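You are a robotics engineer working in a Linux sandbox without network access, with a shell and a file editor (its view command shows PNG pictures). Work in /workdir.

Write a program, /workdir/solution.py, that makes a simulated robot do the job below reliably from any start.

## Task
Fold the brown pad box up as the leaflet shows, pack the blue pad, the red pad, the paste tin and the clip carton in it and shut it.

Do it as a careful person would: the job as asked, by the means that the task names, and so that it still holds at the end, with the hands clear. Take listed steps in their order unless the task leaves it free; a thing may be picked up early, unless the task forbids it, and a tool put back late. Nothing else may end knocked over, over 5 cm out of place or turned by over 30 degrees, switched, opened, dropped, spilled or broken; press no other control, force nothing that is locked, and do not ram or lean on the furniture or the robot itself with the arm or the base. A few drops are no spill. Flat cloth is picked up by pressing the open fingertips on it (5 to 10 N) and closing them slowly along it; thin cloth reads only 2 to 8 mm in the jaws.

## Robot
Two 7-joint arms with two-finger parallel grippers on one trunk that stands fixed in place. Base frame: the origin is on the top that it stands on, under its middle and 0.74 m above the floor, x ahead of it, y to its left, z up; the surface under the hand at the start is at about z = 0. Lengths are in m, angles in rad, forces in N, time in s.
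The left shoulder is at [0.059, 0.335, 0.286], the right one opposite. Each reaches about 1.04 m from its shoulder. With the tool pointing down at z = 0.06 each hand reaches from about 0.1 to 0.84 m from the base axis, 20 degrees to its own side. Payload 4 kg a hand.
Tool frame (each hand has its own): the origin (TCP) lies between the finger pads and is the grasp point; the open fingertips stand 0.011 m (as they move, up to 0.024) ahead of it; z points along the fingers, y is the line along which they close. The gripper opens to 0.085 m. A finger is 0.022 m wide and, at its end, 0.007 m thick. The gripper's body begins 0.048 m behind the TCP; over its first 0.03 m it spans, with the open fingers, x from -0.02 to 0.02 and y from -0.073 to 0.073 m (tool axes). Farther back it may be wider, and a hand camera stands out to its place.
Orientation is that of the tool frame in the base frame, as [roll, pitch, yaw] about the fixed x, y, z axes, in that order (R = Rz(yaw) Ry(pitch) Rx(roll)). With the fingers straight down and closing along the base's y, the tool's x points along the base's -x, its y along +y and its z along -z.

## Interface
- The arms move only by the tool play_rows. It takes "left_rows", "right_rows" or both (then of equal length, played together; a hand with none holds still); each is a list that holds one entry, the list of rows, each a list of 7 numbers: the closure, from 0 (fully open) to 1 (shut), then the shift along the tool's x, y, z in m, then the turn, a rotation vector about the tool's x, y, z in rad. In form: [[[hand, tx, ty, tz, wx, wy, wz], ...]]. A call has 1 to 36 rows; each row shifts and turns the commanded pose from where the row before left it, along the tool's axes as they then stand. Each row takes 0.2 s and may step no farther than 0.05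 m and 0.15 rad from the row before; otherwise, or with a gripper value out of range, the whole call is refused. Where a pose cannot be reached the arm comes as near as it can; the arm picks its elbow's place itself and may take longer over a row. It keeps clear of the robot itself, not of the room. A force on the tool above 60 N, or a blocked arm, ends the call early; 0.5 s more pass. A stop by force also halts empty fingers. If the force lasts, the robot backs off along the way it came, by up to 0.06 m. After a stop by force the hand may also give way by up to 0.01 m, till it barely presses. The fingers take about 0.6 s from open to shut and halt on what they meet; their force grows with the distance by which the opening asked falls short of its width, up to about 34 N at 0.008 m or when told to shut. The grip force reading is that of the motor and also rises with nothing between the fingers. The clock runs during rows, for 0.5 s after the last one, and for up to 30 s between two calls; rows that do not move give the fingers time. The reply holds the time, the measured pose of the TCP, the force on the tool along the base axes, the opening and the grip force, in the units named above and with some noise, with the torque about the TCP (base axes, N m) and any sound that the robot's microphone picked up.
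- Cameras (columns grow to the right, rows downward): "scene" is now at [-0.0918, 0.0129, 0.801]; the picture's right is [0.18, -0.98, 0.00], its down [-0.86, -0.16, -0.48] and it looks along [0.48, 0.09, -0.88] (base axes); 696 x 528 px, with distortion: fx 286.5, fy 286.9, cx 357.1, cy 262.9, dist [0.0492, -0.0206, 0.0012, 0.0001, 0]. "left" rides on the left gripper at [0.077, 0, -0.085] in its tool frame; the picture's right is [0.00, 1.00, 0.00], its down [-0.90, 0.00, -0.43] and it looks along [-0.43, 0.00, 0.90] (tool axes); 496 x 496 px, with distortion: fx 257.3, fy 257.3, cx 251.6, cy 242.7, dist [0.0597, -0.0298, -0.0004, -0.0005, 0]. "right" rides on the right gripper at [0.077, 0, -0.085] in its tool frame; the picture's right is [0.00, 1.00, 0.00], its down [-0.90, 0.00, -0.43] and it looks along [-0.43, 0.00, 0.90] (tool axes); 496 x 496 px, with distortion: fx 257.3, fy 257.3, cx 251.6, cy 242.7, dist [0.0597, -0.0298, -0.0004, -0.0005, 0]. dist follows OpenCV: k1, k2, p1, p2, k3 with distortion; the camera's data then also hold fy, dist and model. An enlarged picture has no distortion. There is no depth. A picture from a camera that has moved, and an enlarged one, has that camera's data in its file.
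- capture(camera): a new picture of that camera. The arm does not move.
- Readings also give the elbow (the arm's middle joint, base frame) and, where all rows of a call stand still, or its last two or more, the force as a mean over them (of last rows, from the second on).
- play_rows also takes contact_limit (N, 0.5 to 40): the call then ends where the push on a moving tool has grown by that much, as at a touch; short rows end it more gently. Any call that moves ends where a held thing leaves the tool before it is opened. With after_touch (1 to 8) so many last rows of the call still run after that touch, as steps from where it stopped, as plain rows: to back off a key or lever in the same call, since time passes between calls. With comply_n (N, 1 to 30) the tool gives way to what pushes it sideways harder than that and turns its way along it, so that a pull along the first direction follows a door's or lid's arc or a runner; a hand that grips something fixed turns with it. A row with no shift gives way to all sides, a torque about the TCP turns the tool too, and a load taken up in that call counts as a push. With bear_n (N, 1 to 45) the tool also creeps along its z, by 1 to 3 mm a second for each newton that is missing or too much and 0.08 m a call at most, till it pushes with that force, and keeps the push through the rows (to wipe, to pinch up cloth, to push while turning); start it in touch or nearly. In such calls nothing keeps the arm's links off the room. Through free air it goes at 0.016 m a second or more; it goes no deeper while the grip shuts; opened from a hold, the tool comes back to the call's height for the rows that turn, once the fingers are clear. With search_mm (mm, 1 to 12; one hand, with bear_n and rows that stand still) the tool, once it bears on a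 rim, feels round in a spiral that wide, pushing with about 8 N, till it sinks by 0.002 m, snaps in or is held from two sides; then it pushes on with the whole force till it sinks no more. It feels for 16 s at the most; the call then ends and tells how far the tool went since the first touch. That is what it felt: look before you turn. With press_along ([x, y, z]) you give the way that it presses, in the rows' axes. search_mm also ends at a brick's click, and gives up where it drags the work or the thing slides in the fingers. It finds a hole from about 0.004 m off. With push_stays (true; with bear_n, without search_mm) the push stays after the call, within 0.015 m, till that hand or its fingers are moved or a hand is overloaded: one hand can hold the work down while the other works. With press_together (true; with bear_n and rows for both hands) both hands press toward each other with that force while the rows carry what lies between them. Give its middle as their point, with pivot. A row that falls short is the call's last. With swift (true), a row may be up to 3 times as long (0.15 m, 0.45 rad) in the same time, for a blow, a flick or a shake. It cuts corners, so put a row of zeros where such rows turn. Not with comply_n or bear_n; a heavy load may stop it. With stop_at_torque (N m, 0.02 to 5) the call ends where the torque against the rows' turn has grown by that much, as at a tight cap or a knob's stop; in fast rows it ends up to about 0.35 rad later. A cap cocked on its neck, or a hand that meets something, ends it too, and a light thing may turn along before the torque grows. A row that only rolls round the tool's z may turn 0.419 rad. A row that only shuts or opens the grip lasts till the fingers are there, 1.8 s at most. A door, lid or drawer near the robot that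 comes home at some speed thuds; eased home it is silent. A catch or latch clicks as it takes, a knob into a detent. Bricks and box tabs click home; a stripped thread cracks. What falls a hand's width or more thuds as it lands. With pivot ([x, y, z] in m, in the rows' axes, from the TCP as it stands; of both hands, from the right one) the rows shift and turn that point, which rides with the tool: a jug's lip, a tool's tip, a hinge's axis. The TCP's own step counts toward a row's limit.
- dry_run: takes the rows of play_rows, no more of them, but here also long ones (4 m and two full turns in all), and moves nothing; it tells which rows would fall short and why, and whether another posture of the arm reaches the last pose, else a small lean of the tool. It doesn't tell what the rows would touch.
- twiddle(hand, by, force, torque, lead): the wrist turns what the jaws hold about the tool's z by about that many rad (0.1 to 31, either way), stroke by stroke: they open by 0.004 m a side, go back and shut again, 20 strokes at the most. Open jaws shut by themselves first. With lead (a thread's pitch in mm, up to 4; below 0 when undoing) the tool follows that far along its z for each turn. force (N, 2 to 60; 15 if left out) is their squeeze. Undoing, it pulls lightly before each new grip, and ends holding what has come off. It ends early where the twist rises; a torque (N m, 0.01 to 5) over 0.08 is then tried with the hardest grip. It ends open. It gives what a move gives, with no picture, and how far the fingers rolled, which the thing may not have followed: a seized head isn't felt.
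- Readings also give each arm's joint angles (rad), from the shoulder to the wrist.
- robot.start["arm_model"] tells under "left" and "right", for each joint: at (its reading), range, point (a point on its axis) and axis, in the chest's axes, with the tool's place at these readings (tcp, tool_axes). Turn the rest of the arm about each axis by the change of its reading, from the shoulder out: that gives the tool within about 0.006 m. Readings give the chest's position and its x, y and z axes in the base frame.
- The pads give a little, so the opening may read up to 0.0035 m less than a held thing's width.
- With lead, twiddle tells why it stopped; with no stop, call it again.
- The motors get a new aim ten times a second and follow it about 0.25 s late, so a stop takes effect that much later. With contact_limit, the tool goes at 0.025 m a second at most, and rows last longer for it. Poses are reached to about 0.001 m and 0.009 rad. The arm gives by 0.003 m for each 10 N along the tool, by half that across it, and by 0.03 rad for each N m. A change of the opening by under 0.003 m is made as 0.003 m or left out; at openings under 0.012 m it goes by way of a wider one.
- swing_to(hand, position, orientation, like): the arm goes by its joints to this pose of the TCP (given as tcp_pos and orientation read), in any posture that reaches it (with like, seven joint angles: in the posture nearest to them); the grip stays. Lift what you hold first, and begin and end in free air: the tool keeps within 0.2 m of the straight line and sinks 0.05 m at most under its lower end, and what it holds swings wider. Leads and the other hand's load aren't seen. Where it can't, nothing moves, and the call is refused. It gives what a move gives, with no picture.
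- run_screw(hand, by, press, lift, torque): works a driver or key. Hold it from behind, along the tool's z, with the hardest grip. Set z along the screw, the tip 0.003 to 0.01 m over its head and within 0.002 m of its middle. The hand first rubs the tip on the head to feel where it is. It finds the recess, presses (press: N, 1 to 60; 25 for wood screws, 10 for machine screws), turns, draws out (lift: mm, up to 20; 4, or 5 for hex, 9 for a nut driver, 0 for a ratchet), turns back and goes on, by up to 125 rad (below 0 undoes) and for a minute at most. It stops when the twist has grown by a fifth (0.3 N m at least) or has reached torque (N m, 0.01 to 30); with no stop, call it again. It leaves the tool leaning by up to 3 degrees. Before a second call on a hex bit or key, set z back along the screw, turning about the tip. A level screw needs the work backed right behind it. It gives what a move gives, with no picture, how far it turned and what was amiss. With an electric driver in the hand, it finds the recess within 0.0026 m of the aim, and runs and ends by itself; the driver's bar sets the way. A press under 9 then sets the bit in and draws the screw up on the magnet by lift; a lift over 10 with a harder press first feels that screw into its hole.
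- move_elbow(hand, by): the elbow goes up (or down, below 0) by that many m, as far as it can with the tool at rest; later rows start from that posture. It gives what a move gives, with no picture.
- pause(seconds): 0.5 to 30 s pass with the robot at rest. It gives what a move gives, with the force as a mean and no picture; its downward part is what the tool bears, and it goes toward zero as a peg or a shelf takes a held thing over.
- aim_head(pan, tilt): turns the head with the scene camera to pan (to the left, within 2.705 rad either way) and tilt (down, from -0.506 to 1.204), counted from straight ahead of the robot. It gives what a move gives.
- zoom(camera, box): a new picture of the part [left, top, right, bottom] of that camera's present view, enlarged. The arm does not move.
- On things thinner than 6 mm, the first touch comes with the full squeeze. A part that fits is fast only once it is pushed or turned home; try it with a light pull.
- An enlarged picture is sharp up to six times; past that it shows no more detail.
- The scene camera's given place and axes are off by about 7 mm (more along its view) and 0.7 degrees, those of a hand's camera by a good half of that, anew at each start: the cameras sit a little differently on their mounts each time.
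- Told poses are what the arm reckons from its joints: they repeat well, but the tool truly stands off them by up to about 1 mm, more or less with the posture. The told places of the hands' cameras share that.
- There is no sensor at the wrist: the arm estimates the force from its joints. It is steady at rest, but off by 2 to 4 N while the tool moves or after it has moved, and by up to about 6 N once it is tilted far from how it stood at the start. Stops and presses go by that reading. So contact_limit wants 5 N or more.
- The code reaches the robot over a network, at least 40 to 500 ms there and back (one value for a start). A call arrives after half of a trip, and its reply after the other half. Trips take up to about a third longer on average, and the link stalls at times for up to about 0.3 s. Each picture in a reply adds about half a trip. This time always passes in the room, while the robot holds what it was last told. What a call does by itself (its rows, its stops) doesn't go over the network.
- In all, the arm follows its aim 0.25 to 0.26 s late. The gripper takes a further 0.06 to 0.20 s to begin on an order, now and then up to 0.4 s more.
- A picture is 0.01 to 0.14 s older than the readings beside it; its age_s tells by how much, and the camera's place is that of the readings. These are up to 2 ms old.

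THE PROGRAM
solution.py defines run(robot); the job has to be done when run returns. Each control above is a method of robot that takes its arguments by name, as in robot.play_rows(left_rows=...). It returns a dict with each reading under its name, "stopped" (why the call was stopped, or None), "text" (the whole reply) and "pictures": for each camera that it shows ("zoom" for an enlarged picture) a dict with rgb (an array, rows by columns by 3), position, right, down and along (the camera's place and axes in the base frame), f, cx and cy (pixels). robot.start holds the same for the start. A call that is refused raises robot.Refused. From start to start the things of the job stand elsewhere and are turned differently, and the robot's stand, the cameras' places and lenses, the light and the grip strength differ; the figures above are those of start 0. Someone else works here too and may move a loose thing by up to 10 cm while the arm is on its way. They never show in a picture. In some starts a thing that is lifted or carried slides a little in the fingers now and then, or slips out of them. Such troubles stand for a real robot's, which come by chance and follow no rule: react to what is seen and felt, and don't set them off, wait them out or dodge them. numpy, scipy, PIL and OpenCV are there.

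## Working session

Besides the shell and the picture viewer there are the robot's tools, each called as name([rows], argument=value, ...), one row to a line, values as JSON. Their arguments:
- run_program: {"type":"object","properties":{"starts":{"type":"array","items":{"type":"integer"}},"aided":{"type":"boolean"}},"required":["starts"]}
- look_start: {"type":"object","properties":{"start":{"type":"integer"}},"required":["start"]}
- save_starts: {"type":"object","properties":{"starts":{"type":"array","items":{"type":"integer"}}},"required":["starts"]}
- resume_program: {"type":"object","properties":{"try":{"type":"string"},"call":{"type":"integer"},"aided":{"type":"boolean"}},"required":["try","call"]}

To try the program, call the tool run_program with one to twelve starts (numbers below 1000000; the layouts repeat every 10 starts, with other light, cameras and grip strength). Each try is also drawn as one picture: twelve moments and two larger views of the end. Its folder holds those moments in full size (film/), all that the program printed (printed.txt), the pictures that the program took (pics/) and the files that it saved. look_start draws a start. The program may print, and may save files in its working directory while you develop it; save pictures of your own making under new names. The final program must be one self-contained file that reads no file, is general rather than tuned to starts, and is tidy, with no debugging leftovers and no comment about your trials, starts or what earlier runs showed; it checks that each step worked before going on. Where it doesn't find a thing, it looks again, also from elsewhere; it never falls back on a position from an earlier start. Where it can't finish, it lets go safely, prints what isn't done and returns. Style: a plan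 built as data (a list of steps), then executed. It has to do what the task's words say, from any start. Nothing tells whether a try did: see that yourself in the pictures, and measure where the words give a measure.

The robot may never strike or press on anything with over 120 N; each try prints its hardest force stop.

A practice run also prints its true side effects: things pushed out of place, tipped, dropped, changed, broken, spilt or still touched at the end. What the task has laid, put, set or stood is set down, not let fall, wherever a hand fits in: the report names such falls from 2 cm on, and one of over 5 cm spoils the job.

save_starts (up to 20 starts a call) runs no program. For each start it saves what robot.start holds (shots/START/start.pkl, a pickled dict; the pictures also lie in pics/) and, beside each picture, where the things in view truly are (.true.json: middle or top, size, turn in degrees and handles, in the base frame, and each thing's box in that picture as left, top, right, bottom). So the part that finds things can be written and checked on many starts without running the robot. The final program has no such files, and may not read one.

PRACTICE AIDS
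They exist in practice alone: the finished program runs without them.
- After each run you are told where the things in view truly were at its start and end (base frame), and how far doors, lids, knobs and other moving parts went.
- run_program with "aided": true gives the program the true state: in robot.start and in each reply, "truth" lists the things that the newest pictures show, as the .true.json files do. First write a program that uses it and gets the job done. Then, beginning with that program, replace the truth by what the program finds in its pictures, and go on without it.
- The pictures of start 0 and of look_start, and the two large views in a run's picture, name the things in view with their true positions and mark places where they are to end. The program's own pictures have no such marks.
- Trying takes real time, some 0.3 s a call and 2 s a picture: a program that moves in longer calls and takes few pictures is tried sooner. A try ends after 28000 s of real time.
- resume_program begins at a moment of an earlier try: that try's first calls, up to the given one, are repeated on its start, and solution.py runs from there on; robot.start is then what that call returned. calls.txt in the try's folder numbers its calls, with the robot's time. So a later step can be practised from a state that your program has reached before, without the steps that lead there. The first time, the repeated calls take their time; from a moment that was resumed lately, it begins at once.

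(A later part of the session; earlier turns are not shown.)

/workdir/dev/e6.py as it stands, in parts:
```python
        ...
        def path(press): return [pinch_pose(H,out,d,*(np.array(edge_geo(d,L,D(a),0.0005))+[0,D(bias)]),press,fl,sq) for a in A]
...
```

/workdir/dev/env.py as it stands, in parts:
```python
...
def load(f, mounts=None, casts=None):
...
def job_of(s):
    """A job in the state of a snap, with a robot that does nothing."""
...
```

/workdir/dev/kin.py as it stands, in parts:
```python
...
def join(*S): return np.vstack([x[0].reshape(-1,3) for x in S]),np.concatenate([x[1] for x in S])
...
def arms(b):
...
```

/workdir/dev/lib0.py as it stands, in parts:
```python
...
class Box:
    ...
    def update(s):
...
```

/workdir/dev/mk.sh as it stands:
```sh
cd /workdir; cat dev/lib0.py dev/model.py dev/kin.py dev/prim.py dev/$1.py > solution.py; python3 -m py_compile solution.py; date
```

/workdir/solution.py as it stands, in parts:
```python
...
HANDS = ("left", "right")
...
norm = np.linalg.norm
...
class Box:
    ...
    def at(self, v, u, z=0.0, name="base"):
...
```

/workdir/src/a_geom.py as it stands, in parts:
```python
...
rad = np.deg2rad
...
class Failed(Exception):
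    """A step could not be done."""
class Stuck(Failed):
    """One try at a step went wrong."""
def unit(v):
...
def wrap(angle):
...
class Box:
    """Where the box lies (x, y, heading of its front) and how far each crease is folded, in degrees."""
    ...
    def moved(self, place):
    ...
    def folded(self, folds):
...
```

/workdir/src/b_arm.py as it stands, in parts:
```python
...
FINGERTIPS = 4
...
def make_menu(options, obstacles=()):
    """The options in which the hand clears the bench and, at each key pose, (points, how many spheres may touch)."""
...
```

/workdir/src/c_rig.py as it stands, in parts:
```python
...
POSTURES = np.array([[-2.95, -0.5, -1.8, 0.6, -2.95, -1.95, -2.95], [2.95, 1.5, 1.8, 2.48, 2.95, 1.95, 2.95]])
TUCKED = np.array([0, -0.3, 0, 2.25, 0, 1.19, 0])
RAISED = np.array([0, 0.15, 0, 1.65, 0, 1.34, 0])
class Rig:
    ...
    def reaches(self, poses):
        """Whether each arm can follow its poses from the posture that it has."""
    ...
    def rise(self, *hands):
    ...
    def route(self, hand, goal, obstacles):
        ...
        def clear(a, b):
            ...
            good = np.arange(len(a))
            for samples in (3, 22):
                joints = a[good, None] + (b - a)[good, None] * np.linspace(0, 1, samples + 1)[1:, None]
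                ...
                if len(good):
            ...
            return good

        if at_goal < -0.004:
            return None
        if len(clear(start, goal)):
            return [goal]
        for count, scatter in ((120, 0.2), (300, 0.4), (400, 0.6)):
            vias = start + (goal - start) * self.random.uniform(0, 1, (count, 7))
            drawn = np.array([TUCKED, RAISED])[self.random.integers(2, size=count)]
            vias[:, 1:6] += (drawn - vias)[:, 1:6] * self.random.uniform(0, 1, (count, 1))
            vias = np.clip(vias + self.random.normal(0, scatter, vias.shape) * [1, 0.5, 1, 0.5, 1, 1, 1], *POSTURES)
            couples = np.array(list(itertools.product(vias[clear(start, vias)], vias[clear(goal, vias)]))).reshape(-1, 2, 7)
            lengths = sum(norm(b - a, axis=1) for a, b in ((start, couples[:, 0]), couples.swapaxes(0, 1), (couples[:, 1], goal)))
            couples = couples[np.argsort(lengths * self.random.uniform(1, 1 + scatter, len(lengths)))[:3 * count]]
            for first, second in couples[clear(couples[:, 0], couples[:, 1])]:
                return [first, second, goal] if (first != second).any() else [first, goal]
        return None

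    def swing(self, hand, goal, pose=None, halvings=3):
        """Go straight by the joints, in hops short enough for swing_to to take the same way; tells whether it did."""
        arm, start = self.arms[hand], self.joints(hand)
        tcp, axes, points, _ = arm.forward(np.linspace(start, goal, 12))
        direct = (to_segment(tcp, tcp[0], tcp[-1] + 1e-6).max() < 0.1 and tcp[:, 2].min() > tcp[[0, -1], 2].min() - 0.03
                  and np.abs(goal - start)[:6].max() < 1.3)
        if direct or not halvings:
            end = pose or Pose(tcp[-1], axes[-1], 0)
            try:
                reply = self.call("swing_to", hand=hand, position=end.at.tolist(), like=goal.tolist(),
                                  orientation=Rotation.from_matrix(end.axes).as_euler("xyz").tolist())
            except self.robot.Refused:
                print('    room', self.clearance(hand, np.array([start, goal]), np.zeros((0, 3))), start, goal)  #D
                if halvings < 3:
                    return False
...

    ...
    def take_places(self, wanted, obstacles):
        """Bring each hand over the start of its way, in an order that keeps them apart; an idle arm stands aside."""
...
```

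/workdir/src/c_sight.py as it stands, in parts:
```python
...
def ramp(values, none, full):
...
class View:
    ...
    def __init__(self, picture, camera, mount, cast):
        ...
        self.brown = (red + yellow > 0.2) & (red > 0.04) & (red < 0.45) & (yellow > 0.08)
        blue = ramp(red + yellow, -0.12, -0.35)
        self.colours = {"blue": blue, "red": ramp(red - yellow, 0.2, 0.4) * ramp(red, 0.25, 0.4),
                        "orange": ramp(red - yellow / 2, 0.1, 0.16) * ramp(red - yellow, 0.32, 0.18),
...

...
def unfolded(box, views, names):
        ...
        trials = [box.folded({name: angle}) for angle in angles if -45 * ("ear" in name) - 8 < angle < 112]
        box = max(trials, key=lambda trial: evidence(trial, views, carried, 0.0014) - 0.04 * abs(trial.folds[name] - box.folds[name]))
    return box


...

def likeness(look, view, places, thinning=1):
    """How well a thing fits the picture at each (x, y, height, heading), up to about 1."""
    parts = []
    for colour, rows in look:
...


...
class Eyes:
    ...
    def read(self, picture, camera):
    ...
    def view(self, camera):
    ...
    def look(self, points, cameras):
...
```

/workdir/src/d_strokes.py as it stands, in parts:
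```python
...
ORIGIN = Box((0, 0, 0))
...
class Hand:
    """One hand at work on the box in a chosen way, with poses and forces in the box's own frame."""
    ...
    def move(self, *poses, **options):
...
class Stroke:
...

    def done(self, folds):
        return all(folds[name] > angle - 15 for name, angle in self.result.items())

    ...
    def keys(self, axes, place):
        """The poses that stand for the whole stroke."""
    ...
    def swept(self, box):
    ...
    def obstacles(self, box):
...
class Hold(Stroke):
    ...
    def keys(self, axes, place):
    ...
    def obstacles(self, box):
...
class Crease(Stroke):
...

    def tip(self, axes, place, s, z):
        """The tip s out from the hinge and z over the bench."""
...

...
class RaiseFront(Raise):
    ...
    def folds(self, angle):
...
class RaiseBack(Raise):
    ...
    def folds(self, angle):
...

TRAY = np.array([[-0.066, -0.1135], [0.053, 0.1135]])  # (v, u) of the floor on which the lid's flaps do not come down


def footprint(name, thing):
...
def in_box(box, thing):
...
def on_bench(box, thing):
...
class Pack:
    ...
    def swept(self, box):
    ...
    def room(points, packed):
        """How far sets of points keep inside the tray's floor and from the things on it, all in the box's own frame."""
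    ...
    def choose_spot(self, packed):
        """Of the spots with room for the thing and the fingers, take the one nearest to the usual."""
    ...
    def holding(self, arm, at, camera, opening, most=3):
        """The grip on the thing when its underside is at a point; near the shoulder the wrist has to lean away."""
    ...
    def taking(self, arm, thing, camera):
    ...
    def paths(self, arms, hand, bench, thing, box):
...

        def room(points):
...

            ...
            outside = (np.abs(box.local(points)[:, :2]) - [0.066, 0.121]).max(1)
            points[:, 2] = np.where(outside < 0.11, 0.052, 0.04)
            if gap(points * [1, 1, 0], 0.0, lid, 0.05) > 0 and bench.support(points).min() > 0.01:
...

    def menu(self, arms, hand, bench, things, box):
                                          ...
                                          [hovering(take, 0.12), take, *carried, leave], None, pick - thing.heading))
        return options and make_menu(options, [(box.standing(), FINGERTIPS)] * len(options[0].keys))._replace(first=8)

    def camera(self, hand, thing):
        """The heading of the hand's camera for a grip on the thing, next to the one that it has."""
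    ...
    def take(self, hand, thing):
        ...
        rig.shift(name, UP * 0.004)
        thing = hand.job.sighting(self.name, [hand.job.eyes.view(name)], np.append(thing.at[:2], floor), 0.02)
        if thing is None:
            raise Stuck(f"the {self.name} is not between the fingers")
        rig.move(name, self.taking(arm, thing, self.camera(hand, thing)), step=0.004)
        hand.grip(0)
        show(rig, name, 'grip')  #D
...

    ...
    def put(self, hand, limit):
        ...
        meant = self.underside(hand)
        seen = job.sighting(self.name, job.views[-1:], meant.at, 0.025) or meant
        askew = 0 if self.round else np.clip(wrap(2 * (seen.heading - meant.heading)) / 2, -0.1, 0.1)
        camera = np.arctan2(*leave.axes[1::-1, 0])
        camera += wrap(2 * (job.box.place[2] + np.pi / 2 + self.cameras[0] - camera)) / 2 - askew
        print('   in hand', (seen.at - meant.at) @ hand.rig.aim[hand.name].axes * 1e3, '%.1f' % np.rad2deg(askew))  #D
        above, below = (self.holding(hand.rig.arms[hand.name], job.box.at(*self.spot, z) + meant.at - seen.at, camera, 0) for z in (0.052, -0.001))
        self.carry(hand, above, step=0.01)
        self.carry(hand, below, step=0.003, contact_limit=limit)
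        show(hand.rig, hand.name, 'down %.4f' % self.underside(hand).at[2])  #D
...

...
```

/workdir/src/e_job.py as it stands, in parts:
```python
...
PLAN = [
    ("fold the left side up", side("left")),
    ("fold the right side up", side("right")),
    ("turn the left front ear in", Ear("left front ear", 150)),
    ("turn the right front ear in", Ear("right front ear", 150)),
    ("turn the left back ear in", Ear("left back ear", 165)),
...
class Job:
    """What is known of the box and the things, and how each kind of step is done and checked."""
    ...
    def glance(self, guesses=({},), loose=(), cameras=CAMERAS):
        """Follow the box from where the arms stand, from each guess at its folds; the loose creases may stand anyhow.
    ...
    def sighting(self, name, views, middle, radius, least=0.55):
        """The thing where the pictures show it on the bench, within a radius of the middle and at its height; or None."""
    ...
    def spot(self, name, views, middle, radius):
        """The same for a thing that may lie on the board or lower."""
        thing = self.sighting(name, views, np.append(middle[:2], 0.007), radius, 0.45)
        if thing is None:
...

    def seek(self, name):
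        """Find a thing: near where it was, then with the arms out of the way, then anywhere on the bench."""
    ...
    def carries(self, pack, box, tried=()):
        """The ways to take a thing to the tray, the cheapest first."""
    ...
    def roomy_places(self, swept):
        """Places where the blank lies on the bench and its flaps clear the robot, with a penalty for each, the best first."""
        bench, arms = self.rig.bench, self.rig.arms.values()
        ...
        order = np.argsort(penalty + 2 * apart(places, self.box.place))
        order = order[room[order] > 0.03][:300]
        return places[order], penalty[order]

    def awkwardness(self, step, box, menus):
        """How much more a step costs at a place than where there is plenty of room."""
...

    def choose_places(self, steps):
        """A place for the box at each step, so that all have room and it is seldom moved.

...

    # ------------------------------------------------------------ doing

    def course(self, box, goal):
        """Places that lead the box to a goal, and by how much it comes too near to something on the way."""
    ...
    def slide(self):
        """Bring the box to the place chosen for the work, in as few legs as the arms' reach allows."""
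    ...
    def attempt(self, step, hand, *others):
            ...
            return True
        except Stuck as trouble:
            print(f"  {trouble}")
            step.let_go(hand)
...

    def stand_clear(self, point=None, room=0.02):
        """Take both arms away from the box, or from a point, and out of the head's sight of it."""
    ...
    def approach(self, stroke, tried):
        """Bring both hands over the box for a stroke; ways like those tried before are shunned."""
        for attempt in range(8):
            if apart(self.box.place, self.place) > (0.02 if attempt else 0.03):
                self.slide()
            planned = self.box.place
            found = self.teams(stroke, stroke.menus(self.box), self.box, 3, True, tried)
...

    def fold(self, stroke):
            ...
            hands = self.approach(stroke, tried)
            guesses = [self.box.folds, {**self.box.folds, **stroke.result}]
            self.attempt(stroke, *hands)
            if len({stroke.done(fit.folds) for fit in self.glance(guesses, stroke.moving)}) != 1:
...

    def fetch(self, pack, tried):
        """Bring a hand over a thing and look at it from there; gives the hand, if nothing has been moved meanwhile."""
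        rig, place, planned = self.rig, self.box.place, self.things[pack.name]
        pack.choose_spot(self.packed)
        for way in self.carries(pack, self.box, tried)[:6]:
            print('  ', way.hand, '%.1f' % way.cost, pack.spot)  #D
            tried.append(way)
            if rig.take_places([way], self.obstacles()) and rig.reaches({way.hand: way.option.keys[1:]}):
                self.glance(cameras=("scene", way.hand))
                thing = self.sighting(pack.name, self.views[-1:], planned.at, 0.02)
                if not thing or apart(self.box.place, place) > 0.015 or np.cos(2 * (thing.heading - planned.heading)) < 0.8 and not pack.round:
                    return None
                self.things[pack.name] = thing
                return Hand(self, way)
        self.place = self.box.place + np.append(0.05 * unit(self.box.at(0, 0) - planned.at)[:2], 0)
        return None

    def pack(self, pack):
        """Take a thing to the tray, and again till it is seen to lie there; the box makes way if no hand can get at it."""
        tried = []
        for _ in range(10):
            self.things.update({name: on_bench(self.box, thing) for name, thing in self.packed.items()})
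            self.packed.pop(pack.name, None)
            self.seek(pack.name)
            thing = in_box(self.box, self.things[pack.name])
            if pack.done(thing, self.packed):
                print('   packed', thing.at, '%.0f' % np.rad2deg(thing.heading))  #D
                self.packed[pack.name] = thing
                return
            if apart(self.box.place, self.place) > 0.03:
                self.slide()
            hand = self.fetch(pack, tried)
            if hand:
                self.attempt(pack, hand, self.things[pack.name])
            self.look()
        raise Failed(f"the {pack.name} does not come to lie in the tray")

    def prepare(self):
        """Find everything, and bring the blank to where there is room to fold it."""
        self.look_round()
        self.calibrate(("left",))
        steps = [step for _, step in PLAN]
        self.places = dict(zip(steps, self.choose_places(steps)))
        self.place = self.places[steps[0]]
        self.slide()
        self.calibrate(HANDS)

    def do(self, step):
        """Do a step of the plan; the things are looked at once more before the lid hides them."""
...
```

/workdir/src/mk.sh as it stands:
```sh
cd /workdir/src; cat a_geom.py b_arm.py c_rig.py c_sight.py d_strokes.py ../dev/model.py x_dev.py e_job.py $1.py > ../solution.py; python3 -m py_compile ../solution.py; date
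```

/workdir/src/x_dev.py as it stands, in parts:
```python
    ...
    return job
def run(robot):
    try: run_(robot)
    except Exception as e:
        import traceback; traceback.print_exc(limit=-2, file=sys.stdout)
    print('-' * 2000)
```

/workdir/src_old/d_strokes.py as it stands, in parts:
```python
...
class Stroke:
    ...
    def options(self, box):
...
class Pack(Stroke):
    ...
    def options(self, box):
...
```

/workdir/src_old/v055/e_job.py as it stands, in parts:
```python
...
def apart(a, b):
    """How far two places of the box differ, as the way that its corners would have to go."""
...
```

```bash
cd /workdir; sed -i 's/^MOUNT_PLAY = .*/MOUNT_PLAY = [0.01, 0.01, 0.01, 0.005, 0.005, 0.01]/' src/c_sight.py; export OMP_NUM_THREADS=1; python3 /tmp/w3.py 2 1.7 > /tmp/o0 2>&1 & python3 /tmp/w3.py 3 1.7 > /tmp/o1 2>&1; wait; cat /tmp/o0 /tmp/o1 | cut -c1-130
```

```text
  learn [0.94 0.92 0.9  0.9  0.85 0.87] 0.87
25 [ -2.3 -23.8  -0.1] [-1.4 -1.7 -0.2] [ 9.318 11.278 -4.589  0.28  -8.994 12.027] 15s
    zoom [-2.6 -2.7 -0.2] 0.83  learn [0.8  0.82 0.97] 0.82
    calib [1.4 1.3 0.1] 1s
    zoom [1.3 2.2 0.1] 0.88  learn [0.96 0.96 0.92 0.86 0.98] 0.91
    calib [0.1 0.9 0.1] 2s
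  learn [0.91 0.85 0.85 0.82 0.79 0.81] 0.81
17 [ -5.8 -11.5  -0.7] [-2.9 -2.  -0.6] [-16.772   2.767   0.562  -5.736   0.609  11.775] 14s
    zoom [-4.3 -2.5 -0.3] 0.82  learn [0.93 0.96 0.96] 0.88
    calib [ 0.6  0.1 -0.3] 1s
    zoom [ 1.6  0.3 -0.3] 0.87  learn [0.96 0.96 0.96 0.97 0.98] 0.94
    calib [-0.7  0.1 -0.3] 1s
  learn [0.92 0.88 0.89 0.88 0.84 0.86] 0.84
15 [ 9.6 14.3 -1.2] [-1.2 -4.4 -0.6] [19.039 -3.277 -1.808 11.302 -5.744  0.529] 13s
    zoom [-2.8 -5.2 -0.7] 0.83  learn [0.89 0.84 0.97] 0.85
    calib [ 1.5 -0.6  0. ] 1s
    zoom [3.1 0.6 0.1] 0.87  learn [0.94 0.95 0.94 0.95 0.98] 0.93
    calib [ 1.2 -0.3  0.1] 1s
  learn [0.97 0.96 0.97 0.95 0.93 0.94] 0.92
18 [-39.9 -18.1  -0.4] [ 0.6 -0.9 -0.5] [ 17.169  28.327 -10.927  -0.863 -17.479  25.214] 12s
    zoom [-0.4 -2.1 -0.4] 0.84  learn [0.91 0.89 0.98] 0.87
    calib [-1.1  0.4 -0.6] 2s
    zoom [-2.5  1.8 -0.6] 0.88  learn [0.94 0.96 0.95 0.88 0.99] 0.92
    calib [-0.6  0.1 -0.5] 2s
  learn [0.94 0.91 0.92 0.91 0.9  0.89] 0.88
28 [-16.2   4.4   1.1] [-2.3  7.6  1.1] [-5.256  7.73  -5.122  8.416  2.649 14.243] 15s
    zoom [-3.7  6.5  1.2] 0.83  learn [0.91 0.95 0.97] 0.89
    calib [-0.4  0.9  0. ] 1s
    zoom [-2.2 -0.9  0.1] 0.87  learn [0.92 0.97 0.93 0.97 0.98] 0.93
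    calib [-1.6  0.5  0.1] 1s
  learn [0.94 0.84 0.89 0.84 0.81] 0.83
20 [  7.9 -12.5  -0.6] [-1.6 -2.  -0.4] [  5.738  11.788  -5.013   1.775   8.659 -19.838] 14s
  learn [0.89 0.86 0.94 0.86 0.84 0.81] 0.83
16 [ 5.4 -1.1  0.4] [1.6 2.4 0.3] [-11.795  -9.288   0.419  12.102  -6.442   6.748] 14s
    zoom [0.3 2.8 0.4] 0.87  learn [0.95 0.85 0.97] 0.88
    calib [0.1 0.2 0.1] 1s
    zoom [ 0.1 -0.4  0.1] 0.88  learn [0.97 0.97 0.97 0.97 0.98] 0.94
    calib [ 0.9 -0.5  0.1] 1s
  learn [0.9  0.84 0.87 0.85 0.79 0.82] 0.82
13 [-13.5  -6.4   2. ] [-0.4  4.8  1.9] [ -2.233 -17.94    7.675  -2.075   3.193  10.587] 10s
    zoom [-2.   3.4  1.4] 0.84  learn [0.96 0.96 0.97] 0.91
    calib [0.4 0.1 1.1] 0s
    zoom [-0.7  2.8  0.8] 0.87  learn [0.96 0.97 0.98 0.98 0.98] 0.94
    calib [-0.2  0.7  0.5] 1s
  learn [0.94 0.89 0.91 0.9  0.86 0.82] 0.85
14 [ 5.1 10.8  1. ] [-2.3  7.1  1.1] [-1.585  1.659 -1.11   2.526 -2.363  8.459] 14s
    zoom [-3.8  6.7  1.1] 0.87  learn [0.96 0.92 0.98] 0.91
    calib [-0.8  0.8  0.3] 0s
    zoom [-0.1 -0.   0.3] 0.89  learn [0.97 0.96 0.96 0.97 0.98] 0.94
    calib [-0.2  0.2 -0.2] 1s
```

```bash
cd /workdir; python3 - <<'E'
p='src/c_rig.py'; s=open(p).read()
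old=s[s.index('''        if at_goal < -0.004:
            return None'''):s.index('    def swing(self')]
new='''        if at_goal < -0.004:
            return None
        trees = [[[start]], [[goal]]]  # the ways found so far from each end
        for growth in range(14):
            near, far = (np.array([branch[-1] for branch in tree]) for tree in trees)
            lengths = norm(near[:, None] - far, axis=-1)
            lengths *= self.random.uniform(1, 2, lengths.shape)
            i, j = np.unravel_index(np.argsort(lengths, None)[:200], lengths.shape)
            joined = [trees[0][i[n]] + trees[1][j[n]][::-1] for n in clear(near[i], far[j])]
            if joined:
                rest, route = min(joined, key=lambda way: norm(np.diff(way, axis=0), axis=1).sum()), []
                while len(rest) > 1:
                    rest = rest[1 + max(clear(rest[0], np.array(rest[1:])), default=0):]
                    route.append(rest[0])
                return route
            for tree, tips in zip(trees, (near, far)):
                vias = self.scatter(start, goal, 0.2 + 0.05 * growth)
                parents = (norm(vias[:, None] - tips, axis=-1) * self.random.uniform(1, 1.5, (len(vias), len(tips)))).argmin(1)
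                vias += (tips[parents] - vias) * self.random.uniform(-0.5, 0.9, (len(vias), 1)).clip(0)
                tree += [tree[parents[n]] + [vias[n]] for n in clear(tips[parents], vias)]
        return None

    def scatter(self, start, goal, spread, count=150):
        """Postures between two others, more or less drawn in."""
        vias = start + (goal - start) * self.random.uniform(0, 1, (count, 7))
        drawn = np.array([TUCKED, RAISED])[self.random.integers(2, size=count)]
        vias[:, 1:6] += (drawn - vias)[:, 1:6] * self.random.uniform(0, 1, (count, 1))
        return np.clip(vias + self.random.normal(0, spread, vias.shape) * [1, 0.5, 1, 0.5, 1, 1, 1], *POSTURES)

'''
s=s.replace(old,new); open(p,'w').write(s)
E
export OMP_NUM_THREADS=1; python3 /tmp/w10.py 2>&1 | cut -c1-220 | head -30
```

```text
3.5 right [ 2.564  0.916 -0.437  1.202  0.126  1.462 -0.573] [-0.404 -0.205  0.12 ] [ 1.337  1.09  -1.27   1.595 -1.794 -0.865  0.991]
    right [ 0.033 -0.026] bench 0.04875 fence 0.028785374442290956 route False
    left [0.033 0.023] bench 0.1910390493972125 fence 0.1335784707190446 route True
3.5 right [ 2.564  0.916 -0.437  1.202  0.126  1.462  2.568] [-0.404 -0.205  0.12 ] [ 1.337  1.09  -1.27   1.595 -1.794 -0.865  0.991]
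    right [ 0.033 -0.026] bench 0.04875 fence 0.036827911054757356 route False
    left [0.033 0.023] bench 0.1910390493972125 fence 0.1335784707190446 route True
[-2.726  1.044  1.279  1.525  2.372 -1.129  0.126]
[0.037 0.037]
[array([-2.771,  0.655,  0.831,  1.936,  1.872, -0.336,  0.75 ]), array([-2.631,  0.251,  0.017,  2.314,  1.044,  1.332,  0.685]), array([ 1.984, -0.383,  0.183,  2.29 , -0.428,  1.01 ,  1.027]), array([ 2.616,  0.47 , -
None 2.039762496948242
None 1.6268222332000732
[0.06 0.06 0.06 0.06 0.06 0.06 0.06 0.06 0.06 0.06 0.06 0.06 0.06 0.06 0.06 0.06 0.04 0.06 0.06 0.06]
   [ 0.04  0.03 -0.03 -0.03 -0.03 -0.02  0.01  0.06  0.1   0.14  0.1   0.06]
   [0.04 0.05 0.06 0.06 0.07 0.08 0.09 0.09 0.1  0.1  0.07 0.04]
[ 0.1   0.11  0.19  0.23  0.23  0.23  0.23  0.23  0.23  0.23  0.23  0.23  0.23  0.2   0.1  -0.   -0.07 -0.03  0.01  0.12]
   [ 0.04  0.01 -0.03 -0.05 -0.05 -0.05 -0.05 -0.03 -0.03  0.01  0.06  0.1 ]
   [0.04 0.04 0.04 0.04 0.04 0.04 0.04 0.04 0.03 0.03 0.03 0.03]
```

```bash
cd /workdir; python3 - <<'E'
p='src/c_rig.py'; s=open(p).read()
s=s.replace('''        drawn = np.array([TUCKED, RAISED])[self.random.integers(2, size=count)]
        vias[:, 1:6] +=''','''        drawn = np.array([TUCKED, RAISED])[self.random.integers(2, size=count)]
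        flipped = np.abs(vias[:, 4]) > 1.6
        drawn[flipped, 4:6] = np.column_stack([2.9 * np.sign(vias[:, 4]), -drawn[:, 5]])[flipped]
        vias[:, 1:6] +=''')
s=s.replace("for growth in range(14):","for growth in range(24):").replace("0.2 + 0.05 * growth)","0.2 + 0.1 * (growth % 6))")
open(p,'w').write(s)
E
cat > /tmp/w11.py <<'E'
import sys; sys.path.insert(0,'/workdir/dev')
from env import *
s=load(sorted(glob.glob('/workdir/runs/055_start25/snap_*look.pkl'))[-1]); job=job_of(s); rig=job.rig
job.box=Box([-0.193,-0.253,rad(-44)],dict(job.box.folds,tuck=43)); o=job.obstacles()
rig.reading['left_joint angles']=np.array([-0.5,-0.3,0,2.25,0,1.19,0])
for g in ([2.564,0.916,-0.437,1.202,0.126,1.462,-0.573],[2.564,0.916,-0.437,1.202,0.126,1.462,2.568]):
  for i in range(6): t0=time.time(); r=rig.route('right',np.array(g),o); print(r and len(r),'%.1fs'%(time.time()-t0),end='; ')
print(np.array(r))
E
export OMP_NUM_THREADS=1; python3 /tmp/w11.py 2>&1 | cut -c1-220 | head -30
```

```text
4 1.0s; 5 0.8s; 4 1.6s; 4 1.1s; 5 0.7s; 5 1.1s; 3 0.3s; 5 0.7s; 3 0.6s; 3 1.1s; 4 0.8s; 5 1.7s; [[-2.95   0.328  0.724  2.101  1.978 -0.213  0.405]
 [-2.241  0.169  0.71   2.158  1.311  0.073  0.939]
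 [ 2.021 -0.323 -0.215  2.388 -0.257  1.047  1.026]
 [ 2.704  0.585 -0.427  1.322  0.094  1.261  2.43 ]
 [ 2.564  0.916 -0.437  1.202  0.126  1.462  2.568]]
```

```bash
cd /workdir; python3 - <<'E'
def sub(p,*pairs):
    s=open(p).read()
    for a,b in pairs:
        assert s.count(a)==1,(p,a,s.count(a))
        s=s.replace(a,b)
    open(p,'w').write(s)
sub('src/c_sight.py',
('''        blue = ramp(red + yellow, -0.12, -0.35)
''','''        if camera in HANDS:
            rows, columns = np.indices(red.shape) / len(red)
            self.brown &= rows < 0.625 + 0.7 * np.maximum(np.abs(columns - 0.5) - 0.14, 0)  # below that is the gripper
        blue = ramp(red + yellow, -0.12, -0.35)
'''),
('- 0.04 * abs(trial.folds[name] - box.folds[name]))','- 0.08 * abs(trial.folds[name] - box.folds[name]))'))
sub('src/d_strokes.py',
('''    def done(self, folds):
        return all(folds[name] > angle - 15''','''    def outcomes(self):
        """Guesses at the folds that it may leave."""
        return [{}, self.result]

    def done(self, folds):
        return all(folds[name] > angle - 15'''),
('''    def tip(self, axes, place, s, z):''','''    def outcomes(self):
        """The ears on a side may have been bent back."""
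        ears = {name: -28 for name in self.moving if "ear" in name}
        return super().outcomes() + [{**self.result, **ears}] * bool(ears)

    def tip(self, axes, place, s, z):'''),
('''points[:, 2] = np.where(outside < 0.11, 0.052, 0.04)''','''points[:, 2] = np.where(outside < 0.11, OVER_WALL, 0.043)'''),
('''of the floor on which the lid's flaps do not come down
''','''of the floor on which the lid's flaps do not come down
OVER_WALL = 0.06
'''),
('''        thing = hand.job.sighting(self.name, [hand.job.eyes.view(name)], np.append(thing.at[:2], floor), 0.02)
        if thing is None:
            raise Stuck(f"the {self.name} is not between the fingers")
        rig.move(name, self.taking(arm, thing, self.camera(hand, thing)), step=0.004)
''','''        seen = hand.job.sighting(self.name, [hand.job.eyes.view(name)], np.append(thing.at[:2], floor), 0.02, CLOSE_UP)
        if seen is None:
            raise Stuck(f"the {self.name} is not between the fingers")
        rig.move(name, self.taking(arm, seen, self.camera(hand, thing)), step=0.004)
'''),
('''meant.at, 0.025) or meant
        askew = 0 if self.round else np.clip(wrap(2 * (seen.heading - meant.heading)) / 2, -0.1, 0.1)
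''','''meant.at, 0.025, CLOSE_UP) or meant
'''),
(''' / 2 - askew
''',''' / 2
'''),
(''' * 1e3, '%.1f' % np.rad2deg(askew))  #D''',''' * 1e3)  #D'''),
('''        above, below = (self.holding(hand.rig.arms[hand.name], job.box.at(*self.spot, z) + meant.at - seen.at, camera, 0) for z in (0.052, -0.001))
''','''        above, below = (self.holding(hand.rig.arms[hand.name], job.box.at(*self.spot, z) + meant.at - seen.at, camera, 0)
                        for z in (OVER_WALL, -0.001))
'''),
)
sub('src/c_sight.py',('''

def likeness(''','''
CLOSE_UP = 0.45  # the likeness to ask for where a thing is partly hidden or its height is in doubt


def likeness('''))
sub('src/e_job.py',
('np.append(middle[:2], 0.007), radius, 0.45)','np.append(middle[:2], 0.007), radius, CLOSE_UP)'),
('self.views[-1:], planned.at, 0.02)','self.views[-1:], planned.at, 0.02, CLOSE_UP)'),
('''            guesses = [self.box.folds, {**self.box.folds, **stroke.result}]
''','''            guesses = [{**self.box.folds, **outcome} for outcome in stroke.outcomes()]
'''),
('''        order = order[room[order] > 0.03][:300]
        return places[order], penalty[order]''','''        order = order[room[order] > 0.03][:300]
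        here = penalty[order][apart(places[order], self.box.place) == 0]
        return np.vstack([self.box.place, places[order]]), np.append(here.min(initial=np.inf), penalty[order])'''),
('''        """Places where the blank lies on the bench and its flaps clear the robot, with a penalty for each, the best first."""''',
 '''        """The present place, then those where the blank lies on the bench and its flaps clear the robot, with a penalty for each."""'''),
)
s=open('src/e_job.py').read()
old=s[s.index('    def choose_places'):s.index("    # ------------------------------------------------------------ doing")]
new='''    def choose_places(self, first, shunned=()):
        """Choose a place for the box at each step from this one on, so that all have room and it is seldom moved.

        The cheapest sequence is found from hopeful guesses, which are replaced by true costs along it till none is left."""
        steps = [step for _, step in PLAN]
        steps = steps[steps.index(first):]
        states = [ORIGIN.folded(self.box.folds)]
        for step in steps:
            states.append(states[-1].folded(step.result))
        menus = [step.menus(state) for step, state in zip(steps, states)]
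        places, penalty = self.roomy_places(np.vstack([step.swept(state) for step, state in zip(steps, states)]))
        distance = apart(places[:, None], places)
        moves = np.where(distance > 0, 1.2 + 5 * distance, 0)
        standing = np.tile(penalty / len(PLAN), (len(steps), 1))
        standing[0] += sum(6 * np.exp(-(apart(places, place) / 0.05) ** 2) for place in shunned)
        extra, known = np.zeros(standing.shape), np.zeros(standing.shape, bool)
        trouble, checked = np.ones(len(steps)), set()
        count = 0; t0 = time.time()  #D
        while True:
            total, sources = np.where(np.arange(len(places)), np.inf, 0), []
            for k in range(len(steps)):
                through = total[:, None] + moves * (1 if len(states[k].standing()) else 0.4)
                sources.append(through.argmin(0))
                total = through.min(0) + extra[k] + standing[k]
            if not np.isfinite(total.min()):
                raise Failed("there is no room to work on the box")
            path = [total.argmin()]
            for source in sources[:0:-1]:
                path.insert(0, source[path[0]])
            doubts = [k for k, n in enumerate(path) if not known[k, n]]
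            tows = [(k, a, b) for k, (a, b) in enumerate(zip([0] + path, path))
                    if a != b and (k, a, b) not in checked and len(states[k].standing())]
            if tows:
                k, a, b = tows[0]
                checked.add(tows[0])
                if self.course(states[k].moved(places[a]), places[b])[1] > 0.003:
                    moves += 3 * np.exp(-(distance[a, :, None] ** 2 + distance[b] ** 2) / 0.06 ** 2) * (distance > 0)
                    moves[a, b] += 30
                    print('   no tow', k, places[a], places[b])  #D
            elif doubts:
                k = max(doubts, key=trouble.__getitem__)
                n = path[k]
                cost = self.awkwardness(steps[k], states[k].moved(places[n]), menus[k])
                extra[k] = np.where(known[k], extra[k], np.maximum(extra[k], min(cost, 4) * np.exp(-(distance[n] / 0.05) ** 2)))
                extra[k, n], known[k, n] = cost + cost ** 2 / 4, True
                trouble[k] += 0.3 * (min(cost, 8) - trouble[k])
                count += 1  #D
            else:
                print('places', total.min(), count, len(places), '%.0fs' % (time.time() - t0), extra[range(len(path)), path].round(1))  #D
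                for k, n in enumerate(path): (k == 0 or n != path[k - 1]) and print('   from', k, places[n] * [1, 1, 57.3])  #D
                self.places.update(zip(steps, places[path]))
                self.place = self.places[first]
                return

'''
s=s.replace(old,new); open('src/e_job.py','w').write(s)
sub('src/e_job.py',
('''        steps = [step for _, step in PLAN]
        self.places = dict(zip(steps, self.choose_places(steps)))
        self.place = self.places[steps[0]]
''','''        self.choose_places(PLAN[0][1])
'''),
('''        for attempt in range(8):
            if apart(self.box.place, self.place) > (0.02 if attempt else 0.03):
                self.slide()
''','''        shunned = []
        for attempt in range(12):
            if attempt in (4, 8):
                shunned += [self.box.place, self.place]
                self.choose_places(stroke, shunned)
            if apart(self.box.place, self.place) > (0.02 if attempt else 0.03):
                self.slide()
'''),
('''        except Stuck as trouble:
            print(f"  {trouble}")''','''        except (Stuck, self.rig.robot.Refused) as trouble:
            print(f"  {trouble}")'''),
)
E
grep -n "def pack" -A 22 src/e_job.py | head -5
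```

```text
399:    def pack(self, pack):
400-        """Take a thing to the tray, and again till it is seen to lie there; the box makes way if no hand can get at it."""
401-        tried = []
402-        for _ in range(10):
403-            self.things.update({name: on_bench(self.box, thing) for name, thing in self.packed.items()})
```

```bash
cd /workdir; cat > dev/ed.py <<'E'
def sub(p,*pairs):
    p='/workdir/src/'+p; s=open(p).read()
    for a,b in pairs:
        assert s.count(a)==1,(p,a,s.count(a))
        s=s.replace(a,b)
    open(p,'w').write(s)
def between(p,a,b,new):
    p='/workdir/src/'+p; s=open(p).read(); i=s.index(a); j=s.index(b,i) if b else len(s)
    open(p,'w').write(s[:i]+new+s[j:])
E
cd dev; python3 - <<'E'
from ed import *
between('e_job.py','    def fetch(self','    def prepare(self','''    def fetch(self, pack, tried):
        """Bring a hand over a thing and look at it from there; gives the hand, if nothing has been moved meanwhile."""
        rig, place, planned = self.rig, self.box.place, self.things[pack.name]
        pack.choose_spot(self.packed)
        for way in self.carries(pack, self.box, tried)[:6]:
            print('  ', way.hand, '%.1f' % way.cost, pack.spot)  #D
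            tried.append(way)
            if rig.take_places([way], self.obstacles()) and rig.reaches({way.hand: way.option.keys[1:]}):
                self.glance(cameras=("scene", way.hand))
                thing = self.sighting(pack.name, self.views[-1:], planned.at, 0.02, CLOSE_UP)
                if not thing or apart(self.box.place, place) > 0.015 or np.cos(2 * (thing.heading - planned.heading)) < 0.8 and not pack.round:
                    return None
                self.things[pack.name] = thing
                return Hand(self, way)
        if not pack.done(in_box(self.box, planned), {}):
            self.place = self.box.place + np.append(0.05 * unit(self.box.at(0, 0) - planned.at)[:2], 0)
        return None

    def pack(self, pack):
        """Take a thing to the tray, and again till it is seen to lie there; the box makes way if no hand can get at it.

        What has slipped into the tray is taken again and set down, if the fingers fit round it."""
        tried, doubts = [], 0
        for _ in range(12):
            self.things.update({name: on_bench(self.box, thing) for name, thing in self.packed.items()})
            self.packed.pop(pack.name, None)
            self.seek(pack.name)
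            thing = in_box(self.box, self.things[pack.name])
            if pack.done(thing, self.packed):
                if not doubts:
                    print('   packed', thing.at, '%.0f' % np.rad2deg(thing.heading))  #D
                    self.packed[pack.name] = thing
                    return
                doubts -= 1
            if apart(self.box.place, self.place) > 0.03:
                self.slide()
            hand = self.fetch(pack, tried)
            if hand:
                doubts = 0 if self.attempt(pack, hand, self.things[pack.name]) else 1
            self.look()
        raise Failed(f"the {pack.name} does not come to lie in the tray")

''')
sub('d_strokes.py',
('''        return options and make_menu(options, [(box.standing(), FINGERTIPS)] * len(options[0].keys))._replace(first=8)''',
 '''        if not options:
            return None
        obstacles = [(box.standing(), FINGERTIPS * (k > 1)) for k in range(len(options[0].keys))]
        return make_menu(options, obstacles)._replace(first=8)'''))
open('/workdir/src/e_job.py','a').write('''
    def leave(self):
        """Let go of everything and take the hands away."""
        self.rig.rise(*HANDS)
        if self.rig.bench:
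            self.stand_clear()
''')
open('/workdir/src/f_run.py','w').write('''

def run(robot):
    job = Job(robot)
    remaining = list(PLAN)
    try:
        job.prepare()
        while remaining:
            job.do(remaining[0][1])
            print("Done:", remaining.pop(0)[0])
    except (Failed, robot.Refused) as trouble:
        print(f"Stopped, for {trouble}.")
        print("Not done:", "; ".join(name for name, _ in remaining))
    job.leave()
''')
E
cd ..; sh src/mk.sh m1; cat dev/ksim.py | head -60
```

```text
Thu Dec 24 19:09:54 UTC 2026
"""kinematic run of the whole plan"""
import sys; sys.path.insert(0,'/workdir/dev')
import env, pano3
from pano3 import *
class K:
    class Refused(Exception): pass
    def __init__(s,n):
        s.start=fake.start(n); s.calls=0; s.t=0; s.swings=0; s.refused=0; s.short=0
        s.arms={h:Arm(s.start['arm_model'][h],np.array(s.start['chest position'])) for h in HANDS}
        s.q={h:np.array(s.start[h+'_joint angles']) for h in HANDS}; s.w={h:0.085 for h in HANDS}; s.worst=1
    def reply(s):
        r=dict(stopped=None,text='',t=0); s.calls+=1
        for h in HANDS:
            tcp,ax,pts,_=s.arms[h].forward(s.q[h])
            r.update({h+'_tcp_pos':tcp,h+'_orientation':Rotation.from_matrix(ax).as_euler('xyz'),h+'_gripper_width':s.w[h],h+'_contact_force':np.zeros(3),h+'_joint angles':s.q[h],h+'_elbow':pts[3]})
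        return r
    def selfroom(s,h,Q,qo):
        C,r=s.arms[h].spheres(Q,s.w[h]); o=OTHER[h]
        return np.minimum(to_capsules(C,r,MAST)+0.004,gap(C,r,*s.arms[o].spheres(qo,s.w[o]))-0.006)
    def swing_to(s,hand,position,orientation,like):
        if s.selfroom(hand,np.linspace(s.q[hand],like,20),s.q[OTHER[hand]]).min()<0: s.refused+=1; raise s.Refused()
        s.swings+=1; s.q[hand]=np.array(like); return s.reply()
    def follow(s,kw):
        q=dict(s.q); bad=False; aim={h:s.arms[h].forward(q[h])[:2] for h in HANDS}; w=dict(s.w)
        hs=[h for h in HANDS if h+'_rows' in kw]
        for i in range(len(kw[hs[0]+'_rows'][0])):
            for h in hs:
                row=kw[h+'_rows'][0][i]; p0,R0=aim[h]; n=int(max(norm(row[1:4])/0.04,norm(row[4:])/0.14))+1
                w[h]=float(np.interp(row[0],[0,1],[0.085,0]))
                for f in np.arange(1,n+1)/n:
                    p=p0+R0@row[1:4]*f; R=R0@Rotation.from_rotvec(np.array(row[4:])*f).as_matrix()
                    for _ in range(3):
                        tcp,ax,pts,axs=s.arms[h].forward(q[h]); J=np.vstack([np.cross(axs,tcp-pts).T,0.3*axs.T])
                        e=np.concatenate([p-tcp,0.3*Rotation.from_matrix(R@ax.T).as_rotvec()])
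                        q[h]=np.clip(q[h]+J.T@np.linalg.solve(J@J.T+1e-5*np.eye(6),e),s.arms[h].low,s.arms[h].high)
                    bad|=norm(e)>0.01
                aim[h]=p,R
        return q,w,bad
    def play_rows(s,**kw):
        s.q,s.w,bad=s.follow(kw); s.short+=bad; return s.reply()
    def dry_run(s,**kw): return dict(text='fall short' if s.follow(kw)[2] else '')
def main(n):
    bench=bench_of(n).bench; k=K(n); job=Job(k); job.rig.bench=bench; job.box=true_box(); job.things=true_things()
    env.show=lambda *a:None; env.note=lambda *a:None; env.true_things=lambda:job.things
    def look(folds=None,*a,**kw): job.box=job.box.folded(folds or {})
    job.look=look; job.eyes.view=lambda c:None; job.eyes.look=lambda *a:[]; job.eyes.face=lambda p:None
    def perf(self,*hands):
        for h in hands[::-1]: h.rig.move(h.name,*h.world(h.keys[1:] if h is hands[0] or isinstance(self,Slide) else h.keys[1:2]))
    for c in (Crease,Ear,Raise,Roll,Pinch,Close,Slide,Tow): c.perform=perf; c.settle=lambda self,h:None
    job.calibrate(('left',)); job.places=job.choose_places([s for _,s in PLAN]); job.place=job.places[0]; job.slide(); job.calibrate(HANDS)
    print('prepared',k.swings,k.refused,k.short)
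    for i,(name,step) in enumerate(PLAN):
        t=time.time(); a=k.swings,k.refused,k.short; job.do(step); print('==',i,name,'swings %d refused %d short %d'%(k.swings-a[0],k.refused-a[1],k.short-a[2]),'%.1fs'%(time.time()-t),k.q['left'].round(1),k.q['right'].round(1))
    job.stand_clear(); print('total',k.swings,k.refused,k.short,k.q)
main(int(sys.argv[1]))
```

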